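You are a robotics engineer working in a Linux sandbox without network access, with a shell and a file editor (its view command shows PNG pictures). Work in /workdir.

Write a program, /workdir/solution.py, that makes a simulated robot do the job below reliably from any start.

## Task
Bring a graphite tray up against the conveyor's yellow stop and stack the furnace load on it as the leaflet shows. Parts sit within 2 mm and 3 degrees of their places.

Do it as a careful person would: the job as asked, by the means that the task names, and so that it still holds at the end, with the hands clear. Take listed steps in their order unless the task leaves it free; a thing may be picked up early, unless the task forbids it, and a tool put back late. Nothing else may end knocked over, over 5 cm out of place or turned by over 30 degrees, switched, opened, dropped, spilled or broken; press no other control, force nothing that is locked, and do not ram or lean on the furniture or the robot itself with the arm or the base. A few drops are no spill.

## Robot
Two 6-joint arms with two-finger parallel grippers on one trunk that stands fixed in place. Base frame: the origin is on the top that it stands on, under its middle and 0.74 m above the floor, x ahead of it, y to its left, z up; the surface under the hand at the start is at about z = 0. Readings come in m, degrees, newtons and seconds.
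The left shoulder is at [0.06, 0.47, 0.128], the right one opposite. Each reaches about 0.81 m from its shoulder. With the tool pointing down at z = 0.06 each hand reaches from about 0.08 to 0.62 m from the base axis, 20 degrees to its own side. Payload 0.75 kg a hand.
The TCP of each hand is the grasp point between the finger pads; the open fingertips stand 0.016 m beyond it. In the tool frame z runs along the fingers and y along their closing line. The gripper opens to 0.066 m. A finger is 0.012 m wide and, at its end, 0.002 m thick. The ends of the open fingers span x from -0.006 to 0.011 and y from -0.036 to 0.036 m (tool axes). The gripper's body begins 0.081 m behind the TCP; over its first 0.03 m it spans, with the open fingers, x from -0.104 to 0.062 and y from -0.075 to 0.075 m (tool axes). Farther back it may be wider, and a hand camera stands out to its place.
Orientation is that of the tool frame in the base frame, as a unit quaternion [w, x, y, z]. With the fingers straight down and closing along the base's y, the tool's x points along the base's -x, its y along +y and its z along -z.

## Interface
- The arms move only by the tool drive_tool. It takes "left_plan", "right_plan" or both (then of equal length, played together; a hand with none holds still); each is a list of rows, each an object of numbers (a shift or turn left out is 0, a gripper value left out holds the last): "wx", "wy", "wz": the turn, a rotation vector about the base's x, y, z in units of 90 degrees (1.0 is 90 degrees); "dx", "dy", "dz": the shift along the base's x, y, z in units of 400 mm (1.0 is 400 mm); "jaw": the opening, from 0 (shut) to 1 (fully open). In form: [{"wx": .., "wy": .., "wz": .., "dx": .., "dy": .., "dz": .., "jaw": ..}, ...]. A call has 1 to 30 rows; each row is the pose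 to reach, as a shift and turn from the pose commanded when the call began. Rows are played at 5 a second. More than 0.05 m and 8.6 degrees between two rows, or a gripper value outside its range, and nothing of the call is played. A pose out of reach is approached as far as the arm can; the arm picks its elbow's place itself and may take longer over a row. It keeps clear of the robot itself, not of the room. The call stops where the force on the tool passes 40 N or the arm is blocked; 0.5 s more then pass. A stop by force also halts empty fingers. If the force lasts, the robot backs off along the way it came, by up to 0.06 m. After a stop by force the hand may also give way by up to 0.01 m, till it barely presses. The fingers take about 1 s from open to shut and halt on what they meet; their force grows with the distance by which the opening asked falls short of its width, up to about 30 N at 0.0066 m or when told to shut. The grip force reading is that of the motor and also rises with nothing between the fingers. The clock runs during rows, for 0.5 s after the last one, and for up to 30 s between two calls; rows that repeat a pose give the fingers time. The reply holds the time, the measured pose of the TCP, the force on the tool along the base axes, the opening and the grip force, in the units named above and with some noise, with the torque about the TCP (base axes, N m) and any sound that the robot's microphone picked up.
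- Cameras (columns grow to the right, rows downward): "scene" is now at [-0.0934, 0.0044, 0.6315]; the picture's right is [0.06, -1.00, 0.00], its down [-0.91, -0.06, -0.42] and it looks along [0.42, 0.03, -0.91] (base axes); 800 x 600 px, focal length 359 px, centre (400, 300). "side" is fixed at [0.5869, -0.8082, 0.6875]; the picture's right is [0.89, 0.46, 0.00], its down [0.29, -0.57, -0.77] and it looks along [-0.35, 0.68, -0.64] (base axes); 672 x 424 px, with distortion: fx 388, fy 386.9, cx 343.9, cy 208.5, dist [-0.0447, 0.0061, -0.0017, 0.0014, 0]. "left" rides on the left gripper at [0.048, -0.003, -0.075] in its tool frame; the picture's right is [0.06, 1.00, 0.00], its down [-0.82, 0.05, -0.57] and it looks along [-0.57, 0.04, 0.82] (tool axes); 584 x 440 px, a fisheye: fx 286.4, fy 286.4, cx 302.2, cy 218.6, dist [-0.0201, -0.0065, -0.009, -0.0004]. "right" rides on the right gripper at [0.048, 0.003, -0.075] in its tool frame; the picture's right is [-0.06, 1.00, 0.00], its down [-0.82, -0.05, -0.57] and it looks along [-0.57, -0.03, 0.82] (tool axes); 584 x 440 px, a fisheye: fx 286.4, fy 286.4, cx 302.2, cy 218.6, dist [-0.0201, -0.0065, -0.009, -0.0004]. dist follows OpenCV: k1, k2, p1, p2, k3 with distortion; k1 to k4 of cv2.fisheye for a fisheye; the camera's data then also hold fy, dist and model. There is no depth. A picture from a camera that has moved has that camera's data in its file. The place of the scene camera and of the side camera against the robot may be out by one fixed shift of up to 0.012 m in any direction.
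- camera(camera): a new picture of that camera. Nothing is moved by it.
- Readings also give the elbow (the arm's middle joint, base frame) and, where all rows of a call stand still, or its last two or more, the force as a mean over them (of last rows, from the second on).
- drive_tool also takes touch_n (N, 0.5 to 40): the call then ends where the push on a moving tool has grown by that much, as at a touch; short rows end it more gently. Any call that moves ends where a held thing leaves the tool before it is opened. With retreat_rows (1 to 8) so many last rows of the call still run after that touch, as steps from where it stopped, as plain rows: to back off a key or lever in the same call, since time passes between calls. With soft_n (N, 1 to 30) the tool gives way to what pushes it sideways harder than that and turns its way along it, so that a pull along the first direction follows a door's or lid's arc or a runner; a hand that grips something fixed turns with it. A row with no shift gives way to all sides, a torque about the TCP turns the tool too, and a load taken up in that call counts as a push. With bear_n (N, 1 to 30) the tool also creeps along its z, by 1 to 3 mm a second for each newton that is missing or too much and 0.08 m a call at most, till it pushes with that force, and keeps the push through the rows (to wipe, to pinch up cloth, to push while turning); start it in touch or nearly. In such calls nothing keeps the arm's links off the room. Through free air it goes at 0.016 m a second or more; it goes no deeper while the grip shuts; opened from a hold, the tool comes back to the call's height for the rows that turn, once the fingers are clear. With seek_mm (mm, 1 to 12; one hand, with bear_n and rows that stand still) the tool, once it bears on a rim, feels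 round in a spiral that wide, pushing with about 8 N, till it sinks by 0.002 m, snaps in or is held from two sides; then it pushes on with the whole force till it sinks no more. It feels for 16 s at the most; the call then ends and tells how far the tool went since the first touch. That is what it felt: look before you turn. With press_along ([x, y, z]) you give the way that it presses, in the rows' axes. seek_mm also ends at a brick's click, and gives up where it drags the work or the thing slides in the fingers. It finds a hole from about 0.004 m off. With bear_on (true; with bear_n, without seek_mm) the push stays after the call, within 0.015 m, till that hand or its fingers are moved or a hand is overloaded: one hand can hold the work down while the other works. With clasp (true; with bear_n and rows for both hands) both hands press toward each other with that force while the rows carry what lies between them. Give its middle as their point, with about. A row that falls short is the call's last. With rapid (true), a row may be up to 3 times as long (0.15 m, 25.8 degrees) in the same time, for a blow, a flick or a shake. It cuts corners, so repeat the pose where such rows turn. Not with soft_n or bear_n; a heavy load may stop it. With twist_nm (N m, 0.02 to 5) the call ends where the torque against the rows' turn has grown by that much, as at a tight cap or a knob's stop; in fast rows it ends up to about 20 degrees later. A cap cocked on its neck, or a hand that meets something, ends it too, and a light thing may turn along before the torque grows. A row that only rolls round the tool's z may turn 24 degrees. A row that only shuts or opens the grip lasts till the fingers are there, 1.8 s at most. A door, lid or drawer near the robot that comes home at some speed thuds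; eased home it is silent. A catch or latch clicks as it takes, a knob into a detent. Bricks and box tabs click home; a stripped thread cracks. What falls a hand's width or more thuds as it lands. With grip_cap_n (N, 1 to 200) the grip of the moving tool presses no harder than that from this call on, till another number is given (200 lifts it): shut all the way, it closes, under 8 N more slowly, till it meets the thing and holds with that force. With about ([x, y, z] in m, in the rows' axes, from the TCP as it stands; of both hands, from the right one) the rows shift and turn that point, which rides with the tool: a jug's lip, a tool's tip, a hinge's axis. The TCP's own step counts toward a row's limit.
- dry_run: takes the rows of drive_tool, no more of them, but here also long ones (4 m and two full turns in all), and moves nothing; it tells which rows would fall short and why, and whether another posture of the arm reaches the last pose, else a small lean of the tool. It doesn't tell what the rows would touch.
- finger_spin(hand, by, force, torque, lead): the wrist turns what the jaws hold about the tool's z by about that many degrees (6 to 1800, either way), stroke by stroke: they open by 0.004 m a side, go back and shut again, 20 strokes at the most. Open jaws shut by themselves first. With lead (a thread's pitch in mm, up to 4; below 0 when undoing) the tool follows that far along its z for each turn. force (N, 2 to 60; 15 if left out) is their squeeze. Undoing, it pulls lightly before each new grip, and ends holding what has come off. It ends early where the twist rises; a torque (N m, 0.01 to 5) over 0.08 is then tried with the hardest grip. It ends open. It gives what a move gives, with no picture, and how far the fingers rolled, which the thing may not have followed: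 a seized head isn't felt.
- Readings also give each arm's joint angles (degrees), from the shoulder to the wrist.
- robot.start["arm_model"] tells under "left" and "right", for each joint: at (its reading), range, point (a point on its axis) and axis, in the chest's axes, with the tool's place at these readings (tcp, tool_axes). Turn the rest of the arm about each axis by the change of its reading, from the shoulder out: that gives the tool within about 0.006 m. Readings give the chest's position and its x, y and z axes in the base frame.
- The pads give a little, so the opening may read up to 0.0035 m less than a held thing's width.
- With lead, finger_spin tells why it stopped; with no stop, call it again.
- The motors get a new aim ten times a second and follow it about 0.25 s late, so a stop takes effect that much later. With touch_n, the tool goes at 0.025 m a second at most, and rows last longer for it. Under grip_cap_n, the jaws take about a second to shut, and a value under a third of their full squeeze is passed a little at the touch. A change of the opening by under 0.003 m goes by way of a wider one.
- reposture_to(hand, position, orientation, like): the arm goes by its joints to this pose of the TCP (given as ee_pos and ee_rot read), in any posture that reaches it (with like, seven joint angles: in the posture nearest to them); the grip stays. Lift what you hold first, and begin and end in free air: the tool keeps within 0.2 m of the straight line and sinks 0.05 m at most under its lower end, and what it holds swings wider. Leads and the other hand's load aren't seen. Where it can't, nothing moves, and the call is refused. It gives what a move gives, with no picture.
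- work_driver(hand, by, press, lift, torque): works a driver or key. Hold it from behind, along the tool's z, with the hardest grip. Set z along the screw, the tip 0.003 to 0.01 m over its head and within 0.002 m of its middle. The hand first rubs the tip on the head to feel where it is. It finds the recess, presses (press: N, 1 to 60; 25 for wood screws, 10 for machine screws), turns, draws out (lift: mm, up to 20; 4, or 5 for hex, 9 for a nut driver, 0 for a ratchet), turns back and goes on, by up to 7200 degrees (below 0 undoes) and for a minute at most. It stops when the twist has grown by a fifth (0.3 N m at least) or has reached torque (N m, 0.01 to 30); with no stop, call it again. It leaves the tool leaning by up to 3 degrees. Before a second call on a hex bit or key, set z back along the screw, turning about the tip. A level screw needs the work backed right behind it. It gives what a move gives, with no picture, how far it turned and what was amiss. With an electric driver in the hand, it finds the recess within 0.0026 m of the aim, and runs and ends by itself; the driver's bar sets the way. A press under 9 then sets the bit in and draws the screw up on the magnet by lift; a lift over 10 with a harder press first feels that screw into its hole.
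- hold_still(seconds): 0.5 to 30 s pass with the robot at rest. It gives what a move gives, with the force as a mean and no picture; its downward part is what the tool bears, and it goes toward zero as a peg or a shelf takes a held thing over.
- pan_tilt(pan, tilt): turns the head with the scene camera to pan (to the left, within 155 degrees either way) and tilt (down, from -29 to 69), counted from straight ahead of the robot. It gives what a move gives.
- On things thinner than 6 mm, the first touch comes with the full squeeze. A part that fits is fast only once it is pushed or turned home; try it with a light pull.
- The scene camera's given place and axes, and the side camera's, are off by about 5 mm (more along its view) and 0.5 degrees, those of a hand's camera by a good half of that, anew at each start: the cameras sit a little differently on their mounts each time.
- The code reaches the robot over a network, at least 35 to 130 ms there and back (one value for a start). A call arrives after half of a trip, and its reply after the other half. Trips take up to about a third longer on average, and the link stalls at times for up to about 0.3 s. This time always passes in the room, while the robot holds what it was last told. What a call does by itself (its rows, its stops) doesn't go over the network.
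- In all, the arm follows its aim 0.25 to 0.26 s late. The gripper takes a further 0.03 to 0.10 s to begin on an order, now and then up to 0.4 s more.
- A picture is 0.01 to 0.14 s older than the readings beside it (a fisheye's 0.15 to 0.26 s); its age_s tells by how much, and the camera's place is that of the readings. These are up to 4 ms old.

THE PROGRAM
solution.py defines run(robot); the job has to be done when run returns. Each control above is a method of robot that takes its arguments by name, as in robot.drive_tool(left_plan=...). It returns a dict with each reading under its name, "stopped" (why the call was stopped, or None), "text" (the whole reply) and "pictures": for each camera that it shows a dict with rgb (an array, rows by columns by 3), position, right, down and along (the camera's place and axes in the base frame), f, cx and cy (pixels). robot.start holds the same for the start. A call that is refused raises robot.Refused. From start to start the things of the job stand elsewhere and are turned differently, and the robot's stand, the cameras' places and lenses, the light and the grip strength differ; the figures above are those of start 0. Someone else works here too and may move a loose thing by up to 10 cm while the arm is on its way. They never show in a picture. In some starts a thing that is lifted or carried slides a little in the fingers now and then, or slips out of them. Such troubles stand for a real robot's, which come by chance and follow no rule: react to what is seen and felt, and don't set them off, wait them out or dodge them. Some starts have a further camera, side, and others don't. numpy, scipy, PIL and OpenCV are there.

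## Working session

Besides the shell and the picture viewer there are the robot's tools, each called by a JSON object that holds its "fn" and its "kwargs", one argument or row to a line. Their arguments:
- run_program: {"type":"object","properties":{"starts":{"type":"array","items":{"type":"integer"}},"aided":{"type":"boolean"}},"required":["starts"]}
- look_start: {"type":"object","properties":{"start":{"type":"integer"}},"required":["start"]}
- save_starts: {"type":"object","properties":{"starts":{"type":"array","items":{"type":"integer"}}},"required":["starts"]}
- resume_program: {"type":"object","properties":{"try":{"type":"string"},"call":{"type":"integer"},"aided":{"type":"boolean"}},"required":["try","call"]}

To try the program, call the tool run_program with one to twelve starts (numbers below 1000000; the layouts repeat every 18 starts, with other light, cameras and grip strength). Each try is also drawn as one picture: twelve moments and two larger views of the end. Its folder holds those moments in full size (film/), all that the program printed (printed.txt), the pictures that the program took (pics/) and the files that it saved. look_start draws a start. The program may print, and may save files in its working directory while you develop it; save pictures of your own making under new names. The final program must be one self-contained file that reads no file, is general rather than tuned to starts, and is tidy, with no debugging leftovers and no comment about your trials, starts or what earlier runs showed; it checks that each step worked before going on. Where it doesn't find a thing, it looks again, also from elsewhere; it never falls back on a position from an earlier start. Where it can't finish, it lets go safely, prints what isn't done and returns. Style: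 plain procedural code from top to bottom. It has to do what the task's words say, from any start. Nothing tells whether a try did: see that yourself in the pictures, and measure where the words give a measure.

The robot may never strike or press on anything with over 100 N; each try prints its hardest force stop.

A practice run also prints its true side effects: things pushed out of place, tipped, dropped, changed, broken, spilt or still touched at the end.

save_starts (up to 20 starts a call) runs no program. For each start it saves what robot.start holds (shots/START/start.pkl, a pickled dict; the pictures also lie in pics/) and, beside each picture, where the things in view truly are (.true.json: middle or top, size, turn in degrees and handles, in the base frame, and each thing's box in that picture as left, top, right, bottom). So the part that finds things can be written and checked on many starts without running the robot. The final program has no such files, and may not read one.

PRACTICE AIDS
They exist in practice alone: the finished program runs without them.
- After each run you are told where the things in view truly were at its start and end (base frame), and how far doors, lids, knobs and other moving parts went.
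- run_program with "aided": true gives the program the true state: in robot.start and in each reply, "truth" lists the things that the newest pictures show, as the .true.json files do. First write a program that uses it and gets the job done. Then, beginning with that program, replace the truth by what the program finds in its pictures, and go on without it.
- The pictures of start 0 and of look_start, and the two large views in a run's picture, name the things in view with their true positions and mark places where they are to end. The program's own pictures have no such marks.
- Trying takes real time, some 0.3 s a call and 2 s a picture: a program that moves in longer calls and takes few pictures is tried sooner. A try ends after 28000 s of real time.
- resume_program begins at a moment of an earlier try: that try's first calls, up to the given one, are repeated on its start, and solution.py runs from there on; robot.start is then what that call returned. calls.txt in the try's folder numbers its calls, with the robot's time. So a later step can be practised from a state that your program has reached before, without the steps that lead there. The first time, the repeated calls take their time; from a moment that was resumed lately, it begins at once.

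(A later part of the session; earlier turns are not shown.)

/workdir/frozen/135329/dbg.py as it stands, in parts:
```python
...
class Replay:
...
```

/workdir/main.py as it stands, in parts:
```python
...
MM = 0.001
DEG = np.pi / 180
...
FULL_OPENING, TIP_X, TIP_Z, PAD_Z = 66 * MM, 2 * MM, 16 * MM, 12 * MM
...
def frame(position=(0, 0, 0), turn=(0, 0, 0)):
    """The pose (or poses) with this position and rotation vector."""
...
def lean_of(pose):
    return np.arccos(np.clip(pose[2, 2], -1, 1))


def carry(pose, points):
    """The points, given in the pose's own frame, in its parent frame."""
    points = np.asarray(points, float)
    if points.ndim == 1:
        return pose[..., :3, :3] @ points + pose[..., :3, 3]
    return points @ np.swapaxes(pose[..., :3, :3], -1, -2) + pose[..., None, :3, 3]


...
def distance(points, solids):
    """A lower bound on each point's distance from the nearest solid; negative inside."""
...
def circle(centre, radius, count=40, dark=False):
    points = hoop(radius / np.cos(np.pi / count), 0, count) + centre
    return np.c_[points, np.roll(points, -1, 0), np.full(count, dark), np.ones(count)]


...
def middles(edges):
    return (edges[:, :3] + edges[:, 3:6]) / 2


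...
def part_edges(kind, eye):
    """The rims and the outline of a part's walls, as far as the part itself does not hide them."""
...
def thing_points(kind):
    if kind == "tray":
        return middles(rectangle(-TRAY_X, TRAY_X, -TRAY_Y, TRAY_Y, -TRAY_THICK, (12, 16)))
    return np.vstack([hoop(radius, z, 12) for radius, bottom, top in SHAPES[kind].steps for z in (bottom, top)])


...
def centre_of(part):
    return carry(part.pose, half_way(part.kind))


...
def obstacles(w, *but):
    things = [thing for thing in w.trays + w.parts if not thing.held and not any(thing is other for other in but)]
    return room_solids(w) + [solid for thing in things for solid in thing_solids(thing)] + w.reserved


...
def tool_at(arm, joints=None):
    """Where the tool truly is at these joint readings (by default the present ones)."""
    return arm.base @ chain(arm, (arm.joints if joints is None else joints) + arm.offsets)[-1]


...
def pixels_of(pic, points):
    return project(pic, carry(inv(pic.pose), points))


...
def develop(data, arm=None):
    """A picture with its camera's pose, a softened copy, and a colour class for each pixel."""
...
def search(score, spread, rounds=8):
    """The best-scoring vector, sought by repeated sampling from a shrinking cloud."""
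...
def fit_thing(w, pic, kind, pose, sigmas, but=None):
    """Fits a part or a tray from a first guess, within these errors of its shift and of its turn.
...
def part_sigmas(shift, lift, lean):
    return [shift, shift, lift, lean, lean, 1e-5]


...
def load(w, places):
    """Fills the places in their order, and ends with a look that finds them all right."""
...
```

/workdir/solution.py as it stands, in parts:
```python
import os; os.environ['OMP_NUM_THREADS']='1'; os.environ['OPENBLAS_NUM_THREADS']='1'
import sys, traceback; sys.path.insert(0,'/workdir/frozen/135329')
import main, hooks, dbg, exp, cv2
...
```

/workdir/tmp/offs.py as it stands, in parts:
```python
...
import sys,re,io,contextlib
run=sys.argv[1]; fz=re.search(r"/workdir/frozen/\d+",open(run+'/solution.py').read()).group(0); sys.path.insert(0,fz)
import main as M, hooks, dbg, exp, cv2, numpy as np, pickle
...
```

```bash
cd /workdir && cat > tmp/inhand.py <<'EOF'
import os; os.environ['OMP_NUM_THREADS']='1'; os.environ['OPENBLAS_NUM_THREADS']='1'
import sys, re, pickle, copy, io, contextlib; sys.path.insert(0,'/workdir')
run=sys.argv[1]
fro=re.search(r"frozen/(\d+)",open(run+'/solution.py').read()).group(1)
sys.path.insert(0,'/workdir/frozen/'+fro)
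import main as M, dbg, numpy as np, cv2, exp
cv2.setNumThreads(1)
r=dbg.Replay(run)
want=set(map(int,sys.argv[2:]))
og=M.measure_grip
out=[]
def mg(w,arm,pic):
    before=arm.holds.pose.copy()
    if r.n in want:
        rob=w.robot; w.robot=None
        pickle.dump((w,arm,pic),open(f'tmp/inhand_{os.path.basename(run)}_{r.n}.pkl','wb'))
        w.robot=rob
    ok=og(w,arm,pic)
    if r.n in want:
        im=pic.rgb[...,::-1].copy(); S=4
        c=M.pixels_of(pic,M.carry(before,(0,0,.01))).astype(int)
        x0,y0=c[0]-70,c[1]-70
        crop=cv2.resize(im[y0:y0+140,x0:x0+140],None,fx=S,fy=S,interpolation=cv2.INTER_CUBIC)
        plain=crop.copy()
        for pose,col in ((before,(0,255,0)),(arm.holds.pose,(0,0,255))):
            e=M.part_edges(arm.holds.kind,M.carry(M.inv(pose),pic.pose[:3,3]))
            p=M.pixels_of(pic,M.carry(pose,M.middles(e)))
            for q in p: cv2.circle(crop,tuple(((q-(x0,y0)+.5)*S).astype(int)),1,col,-1)
        cv2.putText(crop,str(r.n),(5,20),0,.7,(0,255,255),2)
        out.append(np.vstack([plain,crop]))
        if r.n==max(want): raise dbg.End('done')
    return ok
M.measure_grip=mg
try:
    with contextlib.redirect_stdout(io.StringIO()): M.run(r)
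except dbg.End as e: print('END',e,r.n)
cv2.imwrite('tmp/inhand.png',cv2.resize(np.hstack(out),None,fx=.7,fy=.7,interpolation=cv2.INTER_AREA))
EOF
cat expfull.py; time python3 tmp/inhand.py runs/035_start117 625 631 634 791 795
```

```text
def job(M,robot):
    M.MOST_SETBACKS=9
    M.run(robot)
END done 795
real	0m51.497s
user	0m50.898s
sys	0m0.294s
```

View /workdir/tmp/inhand.png

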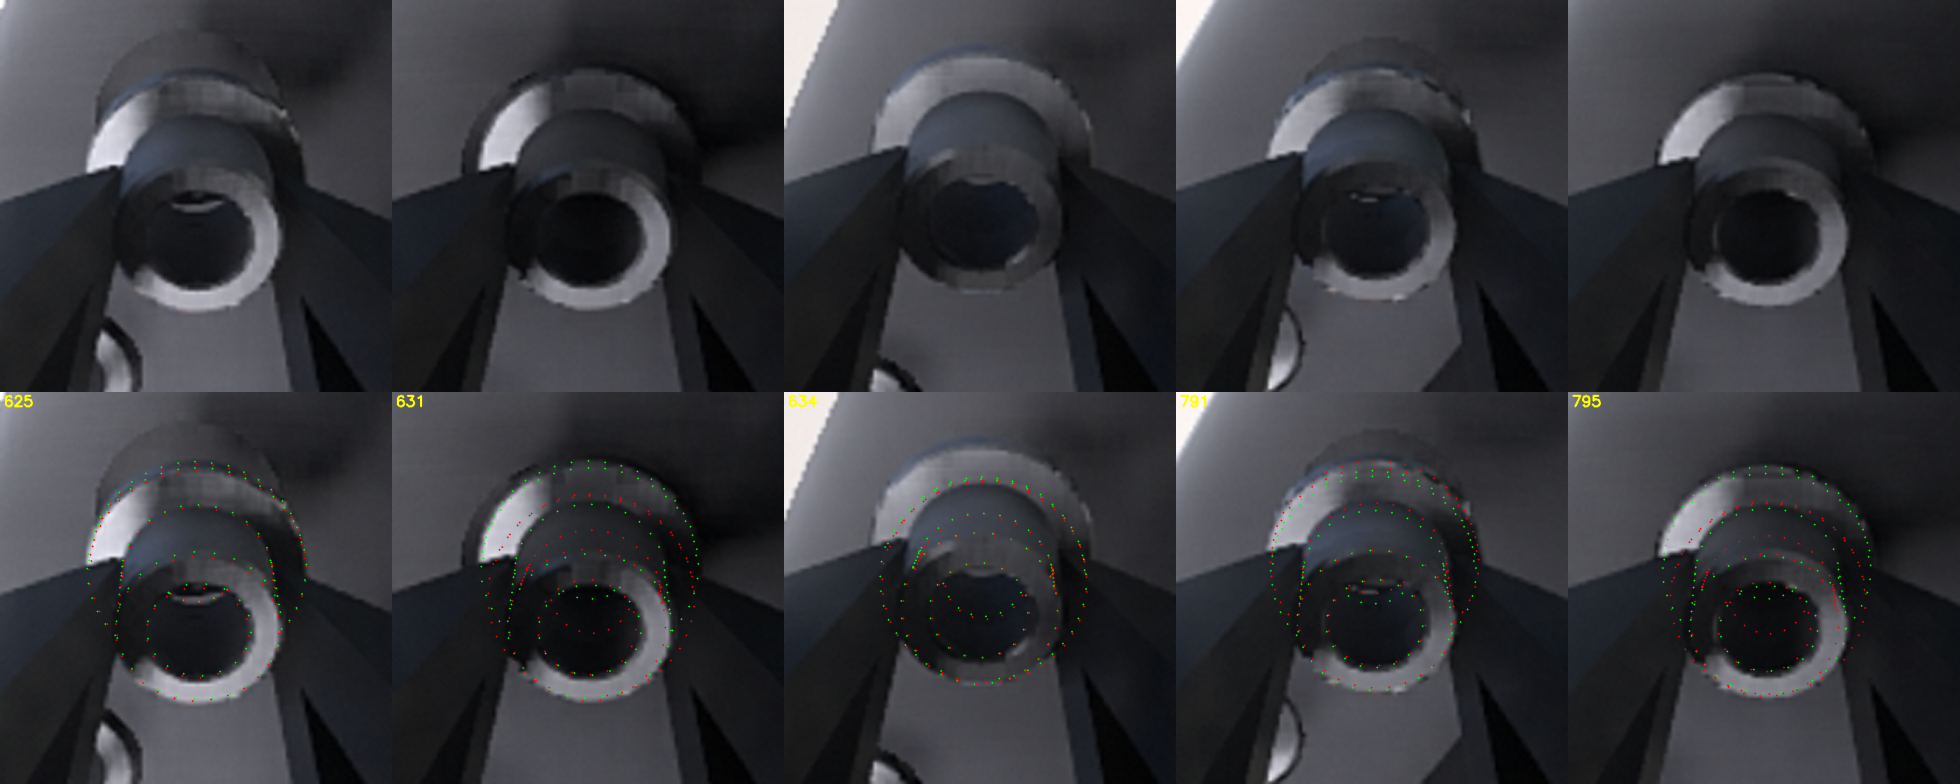

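```bash
cd /workdir && nproc && free -g | head -2 && cat > tmp/grips.py <<'EOF'
import os; os.environ['OMP_NUM_THREADS']='1'; os.environ['OPENBLAS_NUM_THREADS']='1'
import sys, re, pickle, copy, io, contextlib; sys.path.insert(0,'/workdir')
run=sys.argv[1]
fro=re.search(r"frozen/(\d+)",open(run+'/solution.py').read()).group(1)
sys.path.insert(0,'/workdir/frozen/'+fro)
import main as M, dbg, numpy as np, cv2
cv2.setNumThreads(1)
M.MOST_SETBACKS=9
r=dbg.Replay(run)
og=M.measure_grip
out=[]
def mg(w,arm,pic):
    part=arm.holds
    c=M.centre_of(part)
    tr=[t for t in (r.truth or []) if part.kind in t['name']]
    t=min(tr,key=lambda t:np.linalg.norm(np.array(t['centre'])-c)) if tr else None
    if t is not None and np.linalg.norm(np.array(t['centre'])-c)>0.02: t=None
    solids=[s for s in M.obstacles(w,None) if M.distance([part.pose[:3,3]],[s])[0]<0.14]
    rec=dict(run=os.path.basename(run),n=r.n,kind=part.kind,pose=part.pose.copy(),tool=M.tool_at(arm),grasp=arm.grasp.copy(),truth=t,caller=sys._getframe(1).f_code.co_name,line=sys._getframe(1).f_lineno,
             solids=solids,png=cv2.imencode('.png',pic.rgb)[1],lens={k:v for k,v in pic.lens.items() if k!='rgb'},campose=pic.pose.copy(),mount=arm.mount.copy(),opening=arm.opening,arm=arm.name,
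             conveyor=pic.conveyor.copy(),wconveyor=w.conveyor.copy(),fitted=pic.fitted,id=id(part))
    ok=og(w,arm,pic)
    rec.update(ok=ok,after=part.pose.copy())
    out.append(rec)
    return ok
M.measure_grip=mg
try:
    with contextlib.redirect_stdout(io.StringIO()): M.run(r)
except dbg.End as e: print('END',run,e,r.n)
os.makedirs('tmp/grips',exist_ok=True)
pickle.dump(out,open(f'tmp/grips/{os.path.basename(run)}.pkl','wb'))
print(run,len(out))
EOF
ls runs | sed 's/_start.*//' | sort | uniq -c | tail -16; df -h /workdir | tail -1
```

```text
2
               total        used        free      shared  buff/cache   available
Mem:               3           0           3           0           0           3
      4 020
      1 021
      1 022
      1 023
      3 024
      8 025
      6 026
     12 027
      8 028
      1 029
      1 030
      1 031
      3 032
     12 033
     12 034
     12 035
/dev/vda        252G  7.9G   74G  10% /
```

```bash
cd /workdir && (ls -d runs/034_* runs/035_* | xargs -P 2 -n 1 python3 tmp/grips.py > tmp/grips.log 2>&1 &) ; for r in runs/027_* runs/028_* runs/033_* runs/034_* runs/035_*; do python3 - "$r" <<'EOF'
import sys,re
r=sys.argv[1]
import os
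if not os.path.exists(r+'/log.txt'): sys.exit()
prev=None; n=0; hits=[]
for l in open(r+'/log.txt'):
    if 'CLOSED' in l: prev=None
    m=re.search(r'\[(\d+) .*inhand True \[(.*?)\] \[(.*?)\]',l)
    if m:
        v=[float(x) for x in m.group(2).split()]; t=[float(x) for x in m.group(3).split()]; n+=1
        if prev and (abs(v[0]-prev[0][0])>3.5 or abs(t[0]-prev[1][0])>8): hits.append((m.group(1),round(v[0]-prev[0][0],1),round(v[2]-prev[0][2],1),round(t[0]-prev[1][0])))
        prev=(v,t)
print(r[5:],n,hits)
EOF
done
```

```text
027_start65 57 [('484', -5.6, 4.9, 9), ('487', 5.2, -4.1, -8), ('492', -5.9, 4.5, 9), ('495', 5.7, -6.2, -6)]
027_start81 48 []
027_start82 56 []
027_start83 59 [('262', -2.7, -1.3, 15), ('294', -5.2, 2.8, 14), ('297', 6.1, -4.1, -14)]
027_start84 56 [('513', -4.9, 4.0, 7), ('516', 5.2, -5.4, -6)]
027_start85 52 [('388', 1.1, 4.2, -14)]
027_start86 50 [('463', -6.7, 5.4, 10)]
027_start87 49 []
027_start88 48 []
027_start89 50 []
027_start90 56 []
027_start91 53 []
028_start92 53 []
028_start93 50 []
028_start94 54 []
028_start95 53 []
028_start96 53 [('547', -4.8, 4.8, 7)]
028_start97 52 []
028_start98 53 []
028_start99 58 [('516', -5.1, 5.0, 6)]
034_start100 56 [('467', -6.8, 3.4, 13), ('470', 6.7, -3.1, -13), ('562', -6.3, 5.0, 9)]
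034_start101 55 []
034_start102 54 [('506', -4.7, 4.0, 7)]
034_start103 51 []
034_start104 65 []
034_start105 56 []
034_start106 88 [('443', -4.4, 4.5, 6), ('446', 3.6, -1.7, -7), ('598', 1.6, 2.6, -13), ('601', -1.6, -2.6, 14), ('644', 2.0, 2.1, -13), ('647', -1.7, -2.4, 13), ('696', -4.7, 2.8, 9)]
034_start107 50 [('458', -5.5, 4.6, 8)]
034_start108 50 []
034_start109 56 [('416', -4.3, 2.7, 10), ('419', 3.5, -2.4, -6)]
034_start110 54 [('515', -4.3, 3.2, 7)]
034_start111 50 [('202', 4.0, -4.6, -7)]
035_start112 56 []
035_start113 50 []
035_start114 58 [('550', -4.7, 3.2, 9)]
035_start115 55 [('216', -2.4, -1.8, 12)]
035_start116 50 []
035_start117 94 [('459', -5.3, 4.6, 8), ('462', 5.5, -4.9, -8), ('466', -6.2, 5.9, 8), ('469', 6.0, -5.6, -8), ('631', -6.7, 3.4, 14), ('778', 1.3, 2.8, -13), ('788', -4.7, 0.5, 17), ('795', -7.7, 4.6, 14), ('854', 1.3, 3.0, -13), ('857', -0.6, -3.9, 13)]
035_start118 54 []
035_start119 82 [('558', -4.7, 3.7, 7)]
035_start120 57 []
035_start121 54 [('478', -6.0, 4.3, 10), ('481', 6.2, -5.5, -9)]
035_start122 57 [('461', -6.0, 4.2, 9)]
035_start124 56 []
```

```bash
cd /workdir && cat tmp/rows.py; echo ----; cat tmp/verify.py; echo ---; cat tmp/chk.py; cat tmp/grips.log
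```

```text
import glob,re,sys,numpy as np
np.set_printoptions(suppress=True,precision=2,linewidth=200)
num=lambda s:np.array([float(x) for x in re.findall(r'-?\d+\.?\d*',s)])
R={}
for f in sorted(sum((glob.glob(f'runs/{n}_*/log.txt') for n in sys.argv[1:]),[])):
    last={}
    for l in open(f):
        if '  OFF' in l and 'None [' not in l:
            b=re.findall(r'\[([^\[\]]*)\]',l); last[l.split()[3],tuple(num(b[1]))]=num(b[2])
    for k,v in last.items(): R.setdefault(k,[]).append(v)
for k,v in sorted(R.items()): v=np.array(v); print(k[0],np.array(k[1]),len(v),v.mean(0),v.std(0),v.min(0),v.max(0))
----
import glob,re,sys,numpy as np
np.set_printoptions(suppress=True,precision=2,linewidth=200)
num=lambda s:np.array([float(x) for x in re.findall(r'-?\d+\.?\d*',s)])
A=[]
for f in sorted(sum((glob.glob(f'runs/{n}_*/log.txt') for n in sys.argv[1:]),[])):
    last={}
    for l in open(f):
        if '  OFF bush' in l and 'None' not in l:
            b=re.findall(r'\[([^\[\]]*)\]',l); seat=num(b[1]); t=num(b[4])[:2]-seat-(300,29.4); t[1]-=50*round(t[1]/50)
            last[tuple(seat)]=np.r_[seat,num(b[2]),num(b[3]),t]
    v=np.array(list(last.values())); A+=list(v); r=v[:,2:4]+v[:,4:6]-v[:,8:10]
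    print(f[5:-8],len(v),'resid',r.mean(0),r.std(0),'max meas C',np.linalg.norm(v[:,2:4]+v[:,4:6],axis=1).max().round(2),'B',np.linalg.norm(v[:,2:4]+v[:,6:8],axis=1).max().round(2),'true C',np.linalg.norm(v[:,8:10],axis=1).max().round(2))
A=np.array(A); r=A[:,2:4]+A[:,4:6]-A[:,8:10]
print('all',r.mean(0),np.sqrt(r.var(0)-1/12),'true sd',A[:,8:10].mean(0),np.sqrt(A[:,8:10].var(0)-1/12))
for s in sorted({tuple(a[:2]) for a in A}):
    m=(A[:,:2]==s).all(1); print(np.array(s),r[m].mean(0),r[m].std(0),'true',A[m,8:10].mean(0))
m=A[:,2:4]+A[:,4:6]
for k in (0,1): print('slope',np.linalg.lstsq(np.c_[A[:,2+k],A[:,4+k],np.ones(len(A))],A[:,8+k],rcond=None)[0])
---
# final true offsets (mm) from an aided run's last sightings
import sys,pickle,numpy as np
np.set_printoptions(suppress=True,precision=2,linewidth=200)
P=np.array([(x,y) for y in (58,0,-58) for x in (48,-48)]); S=np.array([(x,y) for y in (104,-104) for x in (66,-66)])
A={k:[] for k in ('ring','post','upper','bush','bushL')}
for run in sys.argv[1:]:
    f=open(run+'/calls.pkl','rb'); seen=[]
    while True:
        try: n,kw,r=pickle.load(f)
        except Exception: break
        if r.get('truth'): seen.append(r['truth'])
    T=[t for s in seen for t in s]
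    def last(name,xyz,tol=6):
        c=[t for t in T if name in t['name'] and np.abs(np.array(t['centre'])*1000-xyz).max()<tol]
        return c[-1] if c else None
    y0=min((29,79,-21),key=lambda y:last('tray',(300,y,98)) is None)
    lo,up=last('tray',(300,y0,60)),last('tray',(300,y0,98))
    if not up: print(run,'no stack'); continue
    c=lambda t:np.array(t['centre'][:2])*1000; bad=[]
    def offs(name,base,pts,z):
        out=[]
        for p in pts:
            t=last(name,np.r_[c(base)+p,z])
            if t is None: bad.append(name+' unseen'); continue
            if t['tilt'] or round(t['centre'][2]*1000)!=z: bad.append((name,t['tilt'],t['centre']))
            out.append(c(t)-c(base)-p)
        return np.array(out)
    o=dict(ring=offs('ring',lo,P,57),post=offs('post',lo,S,70),upper=offs('tray',lo,[(0,0)],98),bush=offs('bush',up,P,99)); o['bushL']=o['bush']+o['upper']
    for k in o: A[k]+=list(o[k])
    print(run[5:],'lower',c(lo)-(300,y0),*[f'{k} {v.mean(0)}' for k,v in o.items()],'max',np.linalg.norm(o['bushL'],axis=1).max().round(1),bad)
for k,v in A.items(): print(k,np.mean(v,0),np.std(v,0))
```

```bash
cd /workdir && cat > tmp/land.py <<'EOF'
import glob,re,sys,numpy as np
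np.set_printoptions(suppress=True,precision=2,linewidth=200)
num=lambda s:np.array([float(x) for x in re.findall(r'-?\d+\.?\d*',s)])
rows=[]
for f in sorted(sum((glob.glob(f'runs/{n}_*/log.txt') for n in sys.argv[1:]),[])):
    stray=np.zeros(2); per={}; pend={}; low=None; arm=None; nlow=0
    for l in open(f):
        b=re.findall(r'\[([^\[\]]*)\]',l)
        if 'GAUGE' in l: s=num(b[1]); stray=(s[:2]+s[2:])/2; per={}
        elif 'PICK' in l: arm=l.split()[3]; low=None; nlow=0
        elif 'LOWERED' in l and 'tray' not in l: low=(l.split()[3],num(b[1]),num(b[2]),float(re.search(r'tool (\d+)',l).group(1)),num(b[3])); nlow+=1
        elif '  sight' in l and low:
            k=(l.split()[3],tuple(num(b[1]))); s=per.get(k,stray) if k[0]=='bush' else np.zeros(2)
            pend[k]=(arm,low,-0.8*s/max(1,np.linalg.norm(s)),nlow); low=None
        elif '  OFF' in l and 'None [' not in l:
            k=(l.split()[3],tuple(num(b[1]))); s=num(b[3]); per[k]=(s[:2]+s[2:])/2
            if k in pend:
                a,lo,nu,n=pend.pop(k); rows.append((k[0],a,np.r_[k[1],nu,lo[1],lo[2],lo[3],num(b[2]),n]))
for kind in ('ring','post','bush'):
  for a in ('left','right'):
    v=np.array([r[2] for r in rows if r[0]==kind and r[1]==a])
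    if len(v)<4: continue
    nu,miss,lean,off=v[:,2:4],v[:,4:7],v[:,7:9],v[:,10:12]
    print(kind,a,len(v),'tries',v[:,12].mean().round(2),'miss',miss.mean(0),miss.std(0),'lean',lean.mean(0),'off-nudge',(off-nu).mean(0),(off-nu).std(0),'off-nudge-miss',(off-nu-miss[:,:2]).mean(0),(off-nu-miss[:,:2]).std(0))
    for k in (0,1): 
        X=np.c_[nu[:,k],miss[:,k],np.ones(len(v))]; c=np.linalg.lstsq(X,off[:,k],rcond=None)[0]; print('    xy'[4+k],c,(off[:,k]-X@c).std().round(2))
EOF
python3 tmp/land.py 034 035; cat tmp/grips.log
```

```text
runs/034_start100 56
runs/034_start101 55Traceback (most recent call last):
  File "/workdir/tmp/land.py", line 16, in <module>
    k=(l.split()[3],tuple(num(b[1]))); s=num(b[3]); per[k]=(s[:2]+s[2:])/2
                                                            ~~~~~^~~~~~
ValueError: operands could not be broadcast together with shapes (2,) (0,) 
```

```bash
cd /workdir && sed -i 's/per\[k\]=(s\[:2\]+s\[2:\])\/2$/per[k]=s.reshape(-1,2).mean(0)/' tmp/land.py && python3 tmp/land.py 034 035; grep -m3 "GAUGE" runs/034_start100/log.txt
```

```text
ring left 10 tries 1.0 miss [-0.29  0.3  -0.55] [0.46 0.35 0.54] lean [ 0.32 -0.33] off-nudge [-0.27  0.21] [0.42 0.42] off-nudge-miss [ 0.03 -0.09] [0.24 0.28]
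x [ 0.    0.78 -0.04] 0.22
y [ 0.    0.92 -0.06] 0.28
ring right 127 tries 1.03 miss [-0.15 -0.45 -0.5 ] [0.43 0.48 0.67] lean [0.23 0.24] off-nudge [ 0.04 -0.13] [0.45 0.52] off-nudge-miss [0.19 0.33] [0.37 0.5 ]
x [0.   0.68 0.14] 0.34
y [0.   0.56 0.13] 0.45
post left 27 tries 1.0 miss [-0.31  0.26 -0.47] [0.34 0.33 0.8 ] lean [ 0.31 -0.34] off-nudge [-0.05  0.52] [0.33 0.51] off-nudge-miss [0.26 0.25] [0.28 0.42]
x [0.   0.62 0.14] 0.25
y [0.   0.85 0.29] 0.42
post right 72 tries 1.12 miss [-0.11 -0.09  0.04] [0.4  0.35 0.68] lean [0.37 0.16] off-nudge [0.05 0.28] [0.3  0.47] off-nudge-miss [0.16 0.37] [0.37 0.39]
x [0.   0.36 0.09] 0.26
y [0.   0.77 0.35] 0.38
bush left 49 tries 1.14 miss [-0.14  0.35 -0.74] [0.42 0.37 0.61] lean [ 0.56 -0.38] off-nudge [-0.49  0.88] [0.5  0.63] off-nudge-miss [-0.35  0.52] [0.37 0.58]
x [ 0.49  0.6  -0.34] 0.31
y [0.02 0.51 0.36] 0.42
bush right 124 tries 1.1 miss [-0.04 -0.02 -0.17] [0.45 0.41 0.66] lean [0.47 0.23] off-nudge [-0.02  0.07] [0.51 0.51] off-nudge-miss [0.02 0.09] [0.41 0.51]
x [0.74 0.7  0.04] 0.38
y [0.39 0.44 0.01] 0.39
[392 763s] GAUGE True [-0.66  0.13 -0.13  0.23] lower [-0.52 -0.1 ]
[569 1111s] GAUGE True [-0.58  0.02 -0.06  0.13] lower [-0.52 -0.1 ]
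[581 1136s] GAUGE True [-0.58  0.11 -0.06  0.21] lower [-0.52 -0.1 ]
```

```bash
cd /workdir && sed -n 140,377p src/a_base.py | grep -n "def " ; sed -n '/^def part_edges/,/^def [a-z_]*(/p' src/a_base.py; sleep 420; cat tmp/grips.log
```

```text
3:def placed(pose, solids):
8:def distance(points, solids):
18:def cast(eye, directions, solids, grow=0.0):
31:def hidden(eye, points, solids, grow=0.0):
35:def grid(*axes):
39:def hoop(radius, z, count):
46:def line(a, b, count):
52:def circle(centre, radius, count=40, dark=False):
57:def rectangle(x0, x1, y0, y1, z, counts):
62:def middles(edges):
66:def weighted(edges, weight):
70:def facing(edges, eye):
76:def wall_angle(edges, eye, height):
81:def conveyor_edges(eye, trays_at=()):
90:def conveyor_solids():
99:def tray_edges(eye, aloft=False):
122:def tray_solids():
127:def part_edges(kind, eye):
148:def part_solids(kind):
152:def card_solid():
157:def finger_corners(opening, side, back):
164:def knuckle_corners(opening, side):
169:def finger_edges(opening):
177:def finger_solids(opening):
183:def hand_points(opening):
193:def thing_points(kind):
199:def half_way(kind):
203:def centre_of(part):
207:def fallen(part):
211:def resting(kind, heading, lean):
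217:def thing_solids(thing):
221:def room_solids(w):
226:def along_belt(w, pose):
230:def load_of(w, tray):
234:def obstacles(w, *but):
def part_edges(kind, eye):
    """The rims and the outline of a part's walls, as far as the part itself does not hide them."""
    shape = SHAPES[kind]
    edges = [circle((0, 0, z), radius, int(radius / 0.35 / MM)) for radius, z in [*shape.rims, *shape.bore]]
    if kind == "post":
        edges[3] = weighted(edges[3], facing(edges[3], eye) < -0.15)
    for low, high in zip(shape.rims, shape.rims[1:]):
        if high[1] - low[1] > 4 * MM and norm(eye[:2]) > low[0]:
            for side in (-1, 1):
                a = np.arctan2(eye[1], eye[0]) + side * np.arccos(low[0] / norm(eye[:2]))
                ends = [(r * np.cos(a), r * np.sin(a), z) for r, z in (low, high)]
                edges.append(line(*ends, int((high[1] - low[1]) / 2 / MM)))
    edges = np.vstack(edges)
    toward = eye - middles(edges)
    way = middles(edges)[:, None] + (toward / norm(toward, axis=1, keepdims=True))[:, None] * np.arange(1, 45)[:, None] * MM
    radius = np.hypot(way[..., 0], way[..., 1])
    within = radius < np.interp(way[..., 2], *shape.rims.T[::-1], 0, 0) - 0.25 * MM
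    hollow = radius < shape.bore[0, 0] + 0.25 * MM if len(shape.bore) else False
    return edges[(edges[:, 7] > 0) & ~(within > hollow).any(1)]


def part_solids(kind):
runs/034_start100 56
runs/034_start101 55
runs/034_start102 54
runs/034_start103 51
runs/034_start105 56
runs/034_start104 65
runs/034_start107 50
runs/034_start106 88
runs/034_start108 50
runs/034_start109 56
runs/034_start110 54
runs/034_start111 50
runs/035_start112 56
runs/035_start113 50
runs/035_start114 58
runs/035_start115 55
runs/035_start116 50
runs/035_start117 94
runs/035_start118 54
runs/035_start120 57
runs/035_start119 82
runs/035_start121 54
```

```bash
cd /workdir; cat tmp/grips.log | tail -4; ls tmp/grips | wc -l; pgrep -af grips.py
```

```text
runs/035_start119 82
runs/035_start121 54
runs/035_start122 57
runs/035_start124 56
24
```

```bash
cd /workdir && cat > tmp/griplib.py <<'EOF'
import os; os.environ['OMP_NUM_THREADS']='1'; os.environ['OPENBLAS_NUM_THREADS']='1'
import sys,pickle,glob; sys.path.insert(0,'/workdir')
import main as M, numpy as np, cv2
from main import *
cv2.setNumThreads(1)
np.set_printoptions(suppress=True,precision=2,linewidth=220)
cur={}
M.obstacles=lambda w,*b:cur['solids']; M.load_of=lambda w,t:[]; M.tool_at=lambda arm,j=None:cur['tool']
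def setup(rec):
    cur.update(rec)
    arm=Record(joints=None,opening=rec['opening'],mount=rec['mount'],grasp=rec['grasp'].copy(),holds=Record(kind=rec['kind'],pose=rec['pose'].copy()),grip=inv(rec['tool'])@rec['pose'])
    pic=M.develop({**rec['lens'],'rgb':cv2.imdecode(rec['png'],1)},arm); pic.pose=rec['campose']
    return arm,pic
EOF
cat > tmp/cands.py <<'EOF'
from griplib import *
f=sys.argv[1]; out=[]
for rec in pickle.load(open(f,'rb')):
    arm,pic=setup(rec); part=arm.holds; tool=rec['tool']
    sigmas=part_sigmas(2.5*MM,2.5*MM,4*DEG)
    fits=[M.fit_thing(None,pic,part.kind,part.pose,np.multiply(s,sigmas)) for s in (0.3,1)]
    pads=tool@frame((TIP_X,0,PAD_Z))
    slides=[pads@frame((x*MM,0,z*MM),(0,t*DEG,0))@inv(pads) for x,z,t in product((-5,0,5),(0,5),(-14,0,14))]
    if max(q.match for q in fits)<0.72: fits+=[M.fit_thing(None,pic,part.kind,s@part.pose,sigmas) for s in slides]
    out.append({**{k:v for k,v in rec.items() if k not in('png','solids','lens')},'fits':fits})
pickle.dump(out,open(f.replace('grips/','cands/'),'wb'))
EOF
mkdir -p tmp/cands; time (ls tmp/grips/*.pkl | xargs -P 2 -n 1 python3 tmp/cands.py)
```

```text
real	1m0.029s
user	1m49.693s
sys	0m5.491s
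```

```bash
cd /workdir && cat > tmp/cands2.py <<'EOF'
from griplib import *
R=sum((pickle.load(open(f,'rb')) for f in sorted(glob.glob('tmp/cands/*.pkl'))),[])
print(len(R),sum(r['truth'] is not None for r in R),R[0]['truth'])
def err(r,f): return norm(centre_of(f)-r['truth']['centre'])*1e3 if r['truth'] else np.nan
for kind in SHAPES:
    for line in sorted({(r['caller'],r['line']) for r in R}):
        m=np.array([max(f.match for f in r['fits'][:2]) for r in R if r['kind']==kind and (r['caller'],r['line'])==line])
        if len(m): print(kind,line,len(m),np.percentile(m,[1,5,25,50,75]),(m<0.66).mean().round(2))
for r in R:
    fits=r['fits']; corners=thing_points(r['kind']); exp=carry(r['pose'],corners)
    d=[norm(carry(f.pose,corners)-exp,axis=1).mean()*1e3 for f in fits]
    use=range(len(fits)) if max(f.match for f in fits[:2])<0.66 else range(2)
    i=max(use,key=lambda i:fits[i].match-0.015*d[i])
    if d[i]>2.6:
        j=max(range(2),key=lambda i:fits[i].match-0.015*d[i])
        s=lambda k:f'm {fits[k].match:.2f} ev {fits[k].evidence:5.1f} d {d[k]:.1f} err {err(r,fits[k]):.1f} tilt {np.degrees(lean_of(fits[k].pose)):2.0f}'
        print(r['run'][4:],r['n'],r['kind'],r['line'],'| direct',s(j),'| chosen',s(i),'| true tilt',r['truth'] and r['truth']['tilt'])
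EOF
python3 tmp/cands2.py
```

```text
1408 1216 {'name': 'thick iron ring', 'centre': [0.127, -0.06, 0.05], 'size': [0.03, 0.03, 0.014], 'yaw': 109.0, 'tilt': 1, 'foot_top_z': [0.043, 0.057]}
ring ('pick', 1633) 145 [0.6  0.62 0.71 0.75 0.8 ] 0.12
ring ('seat', 1720) 149 [0.61 0.65 0.73 0.79 0.84] 0.07
ring ('seat', 1726) 149 [0.58 0.64 0.73 0.77 0.82] 0.07
post ('pick', 1633) 121 [0.7  0.73 0.78 0.81 0.84] 0.0
post ('put_aside', 1659) 21 [0.69 0.69 0.71 0.73 0.79] 0.0
post ('seat', 1720) 114 [0.66 0.69 0.76 0.79 0.82] 0.01
post ('seat', 1726) 113 [0.6  0.65 0.7  0.77 0.81] 0.08
bush ('pick', 1633) 188 [0.57 0.61 0.67 0.71 0.75] 0.24
bush ('put_aside', 1659) 12 [0.57 0.58 0.62 0.69 0.72] 0.42
bush ('seat', 1720) 198 [0.56 0.6  0.66 0.72 0.77] 0.23
bush ('seat', 1726) 198 [0.56 0.59 0.65 0.71 0.77] 0.32
start100 105 ring 1633 | direct m 0.74 ev  17.1 d 2.9 err 7.9 tilt  2 | chosen m 0.74 ev  17.1 d 2.9 err 7.9 tilt  2 | true tilt 1
start100 467 bush 1726 | direct m 0.58 ev   5.0 d 2.5 err 7.3 tilt  2 | chosen m 0.70 ev   6.1 d 6.1 err 10.3 tilt 12 | true tilt 2
start100 470 bush 1720 | direct m 0.53 ev   2.0 d 4.3 err 14.3 tilt  1 | chosen m 0.64 ev   8.8 d 6.8 err 7.4 tilt 14 | true tilt 14
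start100 488 bush 1633 | direct m 0.65 ev  12.0 d 5.1 err 12.3 tilt  1 | chosen m 0.66 ev  12.4 d 5.1 err 12.2 tilt  1 | true tilt 0
start100 562 bush 1726 | direct m 0.61 ev   7.0 d 1.6 err 8.4 tilt  1 | chosen m 0.79 ev   6.7 d 6.7 err 13.7 tilt  9 | true tilt 1
start101 411 post 1633 | direct m 0.70 ev   9.3 d 10.4 err nan tilt  4 | chosen m 0.70 ev   9.3 d 10.4 err nan tilt  4 | true tilt None
start101 413 post 1720 | direct m 0.84 ev  15.2 d 8.7 err nan tilt  2 | chosen m 0.84 ev  15.2 d 8.7 err nan tilt  2 | true tilt None
start101 583 bush 1633 | direct m 0.78 ev  15.6 d 2.7 err 6.2 tilt  0 | chosen m 0.78 ev  15.6 d 2.7 err 6.2 tilt  0 | true tilt 1
start102 195 ring 1720 | direct m 0.83 ev  23.1 d 2.7 err 4.9 tilt  1 | chosen m 0.83 ev  23.1 d 2.7 err 4.9 tilt  1 | true tilt 1
start102 506 bush 1726 | direct m 0.63 ev   8.0 d 1.2 err 4.9 tilt  2 | chosen m 0.79 ev   7.9 d 4.9 err 6.1 tilt  7 | true tilt 1
start103 248 ring 1633 | direct m 0.74 ev  15.8 d 2.8 err 2.1 tilt  1 | chosen m 0.74 ev  15.8 d 2.8 err 2.1 tilt  1 | true tilt 1
start103 534 bush 1720 | direct m 0.70 ev  12.8 d 2.7 err 2.5 tilt  3 | chosen m 0.70 ev  12.8 d 2.7 err 2.5 tilt  3 | true tilt 3
start103 576 bush 1720 | direct m 0.80 ev  18.2 d 3.3 err 1.1 tilt  2 | chosen m 0.80 ev  18.2 d 3.3 err 1.1 tilt  2 | true tilt 2
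start104 102 ring 1633 | direct m 0.86 ev  24.5 d 3.8 err 3.4 tilt  2 | chosen m 0.86 ev  24.5 d 3.8 err 3.4 tilt  2 | true tilt 1
start104 208 ring 1720 | direct m 0.88 ev  26.9 d 2.7 err 3.5 tilt  1 | chosen m 0.88 ev  26.9 d 2.7 err 3.5 tilt  1 | true tilt 1
start104 552 bush 1720 | direct m 0.79 ev  17.7 d 3.9 err 4.6 tilt  2 | chosen m 0.79 ev  17.7 d 3.9 err 4.6 tilt  2 | true tilt 2
start105 492 bush 1726 | direct m 0.87 ev  23.8 d 3.0 err 1.2 tilt  0 | chosen m 0.87 ev  23.8 d 3.0 err 1.2 tilt  0 | true tilt 0
start106 215 ring 1633 | direct m 0.63 ev   8.8 d 3.6 err 6.0 tilt  1 | chosen m 0.63 ev   8.8 d 3.6 err 6.0 tilt  1 | true tilt 0
start106 238 ring 1720 | direct m 0.77 ev  19.7 d 4.3 err 6.0 tilt  0 | chosen m 0.77 ev  19.7 d 4.3 err 6.0 tilt  0 | true tilt 1
start106 413 bush 1633 | direct m 0.75 ev  18.8 d 2.8 err 4.6 tilt  1 | chosen m 0.75 ev  18.8 d 2.8 err 4.6 tilt  1 | true tilt 1
start106 443 bush 1726 | direct m 0.53 ev   1.5 d 1.1 err 5.3 tilt  2 | chosen m 0.69 ev   4.7 d 5.1 err 7.5 tilt  5 | true tilt 1
start106 446 bush 1720 | direct m 0.64 ev   8.9 d 5.0 err 5.6 tilt  7 | chosen m 0.64 ev   8.9 d 5.0 err 5.6 tilt  7 | true tilt 6
start106 455 bush 1726 | direct m 0.72 ev  12.9 d 3.7 err 4.6 tilt  2 | chosen m 0.72 ev  12.9 d 3.7 err 4.6 tilt  2 | true tilt 1
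start106 494 bush 1720 | direct m 0.74 ev  16.1 d 3.1 err 5.7 tilt  1 | chosen m 0.74 ev  16.1 d 3.1 err 5.7 tilt  1 | true tilt 2
start106 514 bush 1720 | direct m 0.79 ev  19.3 d 3.0 err 5.6 tilt  1 | chosen m 0.79 ev  19.3 d 3.0 err 5.6 tilt  1 | true tilt 1
start106 544 bush 1720 | direct m 0.74 ev  13.5 d 2.9 err 5.7 tilt  1 | chosen m 0.74 ev  13.5 d 2.9 err 5.7 tilt  1 | true tilt 1
start106 598 bush 1726 | direct m 0.66 ev  10.4 d 2.2 err 5.7 tilt  3 | chosen m 0.68 ev  11.6 d 3.1 err 7.0 tilt 14 | true tilt 3
start106 601 bush 1720 | direct m 0.70 ev  12.5 d 4.3 err 6.0 tilt 13 | chosen m 0.70 ev  12.5 d 4.3 err 6.0 tilt 13 | true tilt 15
start106 644 bush 1726 | direct m 0.59 ev   5.4 d 1.2 err 6.0 tilt  1 | chosen m 0.69 ev  11.9 d 3.0 err 6.8 tilt 14 | true tilt 2
start106 647 bush 1720 | direct m 0.67 ev  10.2 d 4.1 err 5.7 tilt 13 | chosen m 0.67 ev  10.2 d 4.1 err 5.7 tilt 13 | true tilt 15
start106 696 bush 1726 | direct m 0.59 ev   5.9 d 1.0 err 6.1 tilt  1 | chosen m 0.65 ev   3.9 d 4.3 err 7.8 tilt  9 | true tilt 1
start107 96 ring 1633 | direct m 0.76 ev  17.2 d 4.0 err 4.1 tilt  1 | chosen m 0.76 ev  17.2 d 4.0 err 4.1 tilt  1 | true tilt 1
start107 200 ring 1633 | direct m 0.62 ev   9.0 d 2.6 err 4.6 tilt  4 | chosen m 0.66 ev  11.6 d 3.1 err 4.6 tilt  5 | true tilt 0
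start107 315 post 1720 | direct m 0.76 ev   9.9 d 3.1 err nan tilt  3 | chosen m 0.76 ev   9.9 d 3.1 err nan tilt  3 | true tilt None
start107 458 bush 1726 | direct m 0.62 ev   7.2 d 1.8 err 2.2 tilt  1 | chosen m 0.77 ev   6.6 d 5.8 err 6.3 tilt  7 | true tilt 1
start108 217 ring 1720 | direct m 0.80 ev  22.2 d 3.0 err 5.9 tilt  1 | chosen m 0.80 ev  22.2 d 3.0 err 5.9 tilt  1 | true tilt 0
start108 321 post 1720 | direct m 0.81 ev  10.7 d 3.4 err nan tilt  2 | chosen m 0.81 ev  10.7 d 3.4 err nan tilt  2 | true tilt None
start108 417 bush 1633 | direct m 0.62 ev   9.5 d 3.0 err 6.2 tilt  1 | chosen m 0.62 ev   9.5 d 3.0 err 6.2 tilt  1 | true tilt 0
start108 503 bush 1720 | direct m 0.80 ev  19.7 d 3.4 err 6.7 tilt  2 | chosen m 0.80 ev  19.7 d 3.4 err 6.7 tilt  2 | true tilt 3
start109 402 bush 1633 | direct m 0.71 ev  13.4 d 2.6 err 4.6 tilt  1 | chosen m 0.71 ev  13.4 d 2.6 err 4.6 tilt  1 | true tilt 1
start109 416 bush 1726 | direct m 0.61 ev   7.1 d 1.2 err 4.7 tilt  2 | chosen m 0.71 ev   4.4 d 3.9 err 4.2 tilt 10 | true tilt 3
start109 419 bush 1720 | direct m 0.59 ev   5.7 d 4.4 err 4.5 tilt  7 | chosen m 0.59 ev   5.7 d 4.4 err 4.5 tilt  7 | true tilt 8
start110 515 bush 1726 | direct m 0.63 ev   8.3 d 1.4 err 3.2 tilt  1 | chosen m 0.76 ev   5.7 d 4.2 err 5.9 tilt  7 | true tilt 1
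start110 530 bush 1720 | direct m 0.76 ev  17.4 d 3.2 err 4.4 tilt  2 | chosen m 0.76 ev  17.4 d 3.2 err 4.4 tilt  2 | true tilt 2
start111 200 ring 1633 | direct m 0.56 ev   4.3 d 2.7 err 6.4 tilt  9 | chosen m 0.57 ev   5.3 d 2.8 err 6.7 tilt  7 | true tilt 1
start111 202 ring 1720 | direct m 0.78 ev  20.9 d 7.0 err 2.5 tilt  7 | chosen m 0.78 ev  20.9 d 7.0 err 2.5 tilt  7 | true tilt 7
start112 94 ring 1633 | direct m 0.79 ev  20.8 d 2.8 err 4.3 tilt  1 | chosen m 0.79 ev  20.8 d 2.8 err 4.3 tilt  1 | true tilt 1
start112 96 ring 1720 | direct m 0.63 ev   9.5 d 2.8 err 8.3 tilt  0 | chosen m 0.63 ev   9.5 d 2.8 err 8.3 tilt  0 | true tilt 0
start112 528 bush 1720 | direct m 0.68 ev  11.4 d 3.2 err 8.1 tilt  0 | chosen m 0.68 ev  11.4 d 3.2 err 8.1 tilt  0 | true tilt 1
start113 199 ring 1720 | direct m 0.84 ev  26.4 d 3.0 err 3.8 tilt  1 | chosen m 0.84 ev  26.4 d 3.0 err 3.8 tilt  1 | true tilt 1
start113 340 post 1720 | direct m 0.80 ev  11.0 d 2.9 err 3.7 tilt  2 | chosen m 0.80 ev  11.0 d 2.9 err 3.7 tilt  2 | true tilt 1
start113 476 bush 1720 | direct m 0.71 ev  13.5 d 3.8 err 4.6 tilt  1 | chosen m 0.71 ev  13.5 d 3.8 err 4.6 tilt  1 | true tilt 1
start113 498 bush 1720 | direct m 0.71 ev  13.1 d 3.1 err 3.0 tilt  1 | chosen m 0.71 ev  13.1 d 3.1 err 3.0 tilt  1 | true tilt 3
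start113 520 bush 1720 | direct m 0.80 ev  17.8 d 2.8 err 2.3 tilt  1 | chosen m 0.80 ev  17.8 d 2.8 err 2.3 tilt  1 | true tilt 1
start114 117 ring 1633 | direct m 0.78 ev  19.3 d 3.0 err 1.1 tilt  4 | chosen m 0.78 ev  19.3 d 3.0 err 1.1 tilt  4 | true tilt 1
start114 140 ring 1720 | direct m 0.73 ev  17.4 d 2.7 err 3.3 tilt  0 | chosen m 0.73 ev  17.4 d 2.7 err 3.3 tilt  0 | true tilt 0
start114 258 post 1726 | direct m 0.64 ev   7.3 d 1.0 err 2.7 tilt  3 | chosen m 0.71 ev   8.6 d 3.2 err 2.5 tilt  4 | true tilt 2
start114 509 bush 1720 | direct m 0.76 ev  18.3 d 2.6 err 2.2 tilt  1 | chosen m 0.76 ev  18.3 d 2.6 err 2.2 tilt  1 | true tilt 1
start114 550 bush 1726 | direct m 0.66 ev   9.4 d 3.0 err 1.9 tilt  2 | chosen m 0.72 ev   4.9 d 4.4 err 5.0 tilt  9 | true tilt 5
start114 582 bush 1633 | direct m 0.62 ev   7.4 d 3.2 err 3.0 tilt  5 | chosen m 0.62 ev   7.2 d 2.7 err 2.7 tilt  5 | true tilt 6
start115 216 ring 1726 | direct m 0.64 ev   7.6 d 3.2 err 7.6 tilt 13 | chosen m 0.70 ev  10.5 d 3.8 err 7.6 tilt 15 | true tilt 0
start115 447 bush 1633 | direct m 0.64 ev  10.7 d 3.4 err 5.6 tilt  1 | chosen m 0.64 ev  10.7 d 3.4 err 5.6 tilt  1 | true tilt 1
start115 538 bush 1720 | direct m 0.75 ev  13.7 d 2.6 err 3.2 tilt  0 | chosen m 0.75 ev  13.7 d 2.6 err 3.2 tilt  0 | true tilt 1
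start116 543 bush 1720 | direct m 0.80 ev  16.6 d 3.5 err 2.0 tilt  3 | chosen m 0.80 ev  16.6 d 3.5 err 2.0 tilt  3 | true tilt 4
start116 567 bush 1720 | direct m 0.73 ev  13.6 d 2.9 err 0.1 tilt  1 | chosen m 0.73 ev  13.6 d 2.9 err 0.1 tilt  1 | true tilt 0
start117 459 bush 1726 | direct m 0.57 ev   4.2 d 1.2 err 1.3 tilt  3 | chosen m 0.71 ev   6.0 d 5.7 err 6.0 tilt  8 | true tilt 1
start117 462 bush 1720 | direct m 0.66 ev  10.3 d 7.3 err 1.6 tilt  8 | chosen m 0.66 ev  10.3 d 7.3 err 1.6 tilt  8 | true tilt 8
start117 466 bush 1726 | direct m 0.60 ev   6.0 d 1.1 err 1.0 tilt  1 | chosen m 0.71 ev   5.9 d 7.1 err 7.0 tilt  8 | true tilt 0
start117 469 bush 1720 | direct m 0.67 ev  10.9 d 8.1 err 0.9 tilt  8 | chosen m 0.67 ev  10.9 d 8.1 err 0.9 tilt  8 | true tilt 8
start117 631 bush 1726 | direct m 0.59 ev   5.7 d 3.0 err 1.8 tilt  1 | chosen m 0.67 ev   4.5 d 5.9 err 6.9 tilt 14 | true tilt 2
start117 778 bush 1726 | direct m 0.61 ev   6.5 d 1.6 err 1.7 tilt  3 | chosen m 0.66 ev   6.9 d 3.0 err 4.6 tilt 14 | true tilt 3
start117 788 bush 1726 | direct m 0.65 ev   8.8 d 4.7 err 1.7 tilt 12 | chosen m 0.74 ev   5.7 d 4.2 err 4.1 tilt 16 | true tilt 14
start117 791 bush 1720 | direct m 0.66 ev   9.6 d 3.0 err 3.5 tilt  4 | chosen m 0.66 ev   9.6 d 3.0 err 3.5 tilt  4 | true tilt 3
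start117 795 bush 1726 | direct m 0.64 ev   8.6 d 4.9 err 1.3 tilt  2 | chosen m 0.69 ev   5.2 d 7.3 err 10.4 tilt 14 | true tilt 0
start117 854 bush 1726 | direct m 0.62 ev   6.9 d 2.9 err 2.0 tilt  3 | chosen m 0.63 ev   5.6 d 3.3 err 4.2 tilt 14 | true tilt 1
start117 857 bush 1720 | direct m 0.74 ev  14.2 d 5.5 err 2.5 tilt 12 | chosen m 0.74 ev  14.2 d 5.5 err 2.5 tilt 12 | true tilt 14
start118 106 ring 1633 | direct m 0.81 ev  20.1 d 3.2 err 3.4 tilt  1 | chosen m 0.81 ev  20.1 d 3.2 err 3.4 tilt  1 | true tilt 1
start118 396 bush 1659 | direct m 0.61 ev   6.9 d 2.2 err 4.6 tilt  1 | chosen m 0.62 ev   7.6 d 2.7 err 4.4 tilt  1 | true tilt 2
start118 413 bush 1633 | direct m 0.76 ev  15.6 d 2.8 err 2.5 tilt  3 | chosen m 0.76 ev  15.6 d 2.8 err 2.5 tilt  3 | true tilt 1
start118 541 bush 1720 | direct m 0.66 ev  10.2 d 3.1 err 4.1 tilt  1 | chosen m 0.66 ev  10.2 d 3.1 err 4.1 tilt  1 | true tilt 1
start119 164 ring 1633 | direct m 0.80 ev  21.1 d 2.9 err 4.8 tilt  1 | chosen m 0.80 ev  21.1 d 2.9 err 4.8 tilt  1 | true tilt 1
start119 214 ring 1726 | direct m 0.68 ev  13.0 d 3.0 err 2.9 tilt  0 | chosen m 0.68 ev  13.0 d 3.0 err 2.9 tilt  0 | true tilt 0
start119 254 ring 1633 | direct m 0.66 ev  11.8 d 3.9 err 5.8 tilt  1 | chosen m 0.66 ev  11.8 d 3.9 err 5.8 tilt  1 | true tilt 0
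start119 495 bush 1726 | direct m 0.72 ev  12.3 d 2.9 err 4.0 tilt  1 | chosen m 0.72 ev  12.3 d 2.9 err 4.0 tilt  1 | true tilt 1
start119 558 bush 1726 | direct m 0.66 ev   9.9 d 1.6 err 5.0 tilt  1 | chosen m 0.72 ev   6.1 d 4.7 err 8.5 tilt  7 | true tilt 0
start119 640 bush 1726 | direct m 0.63 ev   6.6 d 1.1 err 4.9 tilt  1 | chosen m 0.69 ev   5.2 d 2.8 err 6.2 tilt  8 | true tilt 1
start119 736 bush 1726 | direct m 0.67 ev  11.6 d 2.7 err 5.0 tilt  3 | chosen m 0.67 ev  11.6 d 2.7 err 5.0 tilt  3 | true tilt 2
start120 120 ring 1633 | direct m 0.77 ev  18.0 d 2.9 err 3.8 tilt  1 | chosen m 0.77 ev  18.0 d 2.9 err 3.8 tilt  1 | true tilt 1
start120 122 ring 1720 | direct m 0.78 ev  18.8 d 2.8 err 7.2 tilt  2 | chosen m 0.78 ev  18.8 d 2.8 err 7.2 tilt  2 | true tilt 2
start120 236 ring 1720 | direct m 0.76 ev  17.9 d 2.8 err 3.6 tilt  1 | chosen m 0.76 ev  17.9 d 2.8 err 3.6 tilt  1 | true tilt 1
start120 473 bush 1726 | direct m 0.72 ev  14.8 d 3.5 err 6.7 tilt  2 | chosen m 0.72 ev  14.8 d 3.5 err 6.7 tilt  2 | true tilt 0
start120 490 bush 1720 | direct m 0.66 ev  13.7 d 2.6 err 6.0 tilt  2 | chosen m 0.67 ev  14.2 d 2.8 err 6.0 tilt  2 | true tilt 2
start120 551 bush 1726 | direct m 0.73 ev  15.0 d 2.7 err 5.1 tilt  1 | chosen m 0.73 ev  15.0 d 2.7 err 5.1 tilt  1 | true tilt 1
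start121 103 ring 1720 | direct m 0.67 ev  12.7 d 5.5 err 1.8 tilt  4 | chosen m 0.67 ev  12.7 d 5.5 err 1.8 tilt  4 | true tilt 3
start121 211 ring 1633 | direct m 0.78 ev  20.8 d 2.8 err 5.7 tilt  0 | chosen m 0.78 ev  20.8 d 2.8 err 5.7 tilt  0 | true tilt 0
start121 478 bush 1726 | direct m 0.65 ev   9.0 d 1.5 err 2.0 tilt  1 | chosen m 0.78 ev   6.5 d 5.9 err 7.6 tilt 10 | true tilt 1
start121 481 bush 1720 | direct m 0.79 ev  18.4 d 8.3 err 2.1 tilt 10 | chosen m 0.79 ev  18.4 d 8.3 err 2.1 tilt 10 | true tilt 11
start122 90 ring 1633 | direct m 0.82 ev  21.7 d 3.6 err 4.2 tilt  1 | chosen m 0.82 ev  21.7 d 3.6 err 4.2 tilt  1 | true tilt 1
start122 461 bush 1726 | direct m 0.57 ev   4.4 d 1.4 err 2.7 tilt  2 | chosen m 0.80 ev   7.2 d 5.9 err 6.4 tilt  9 | true tilt 1
start122 477 bush 1720 | direct m 0.78 ev  19.3 d 4.4 err 4.0 tilt  2 | chosen m 0.78 ev  19.3 d 4.4 err 4.0 tilt  2 | true tilt 4
start122 506 bush 1720 | direct m 0.71 ev  13.6 d 2.6 err 3.5 tilt  2 | chosen m 0.71 ev  13.6 d 2.6 err 3.5 tilt  2 | true tilt 2
start124 200 ring 1633 | direct m 0.62 ev   8.6 d 3.0 err 3.3 tilt  1 | chosen m 0.62 ev   8.6 d 3.0 err 3.3 tilt  1 | true tilt 0
start124 489 bush 1720 | direct m 0.74 ev  15.1 d 3.8 err 5.6 tilt  2 | chosen m 0.74 ev  15.1 d 3.8 err 5.6 tilt  2 | true tilt 2
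```

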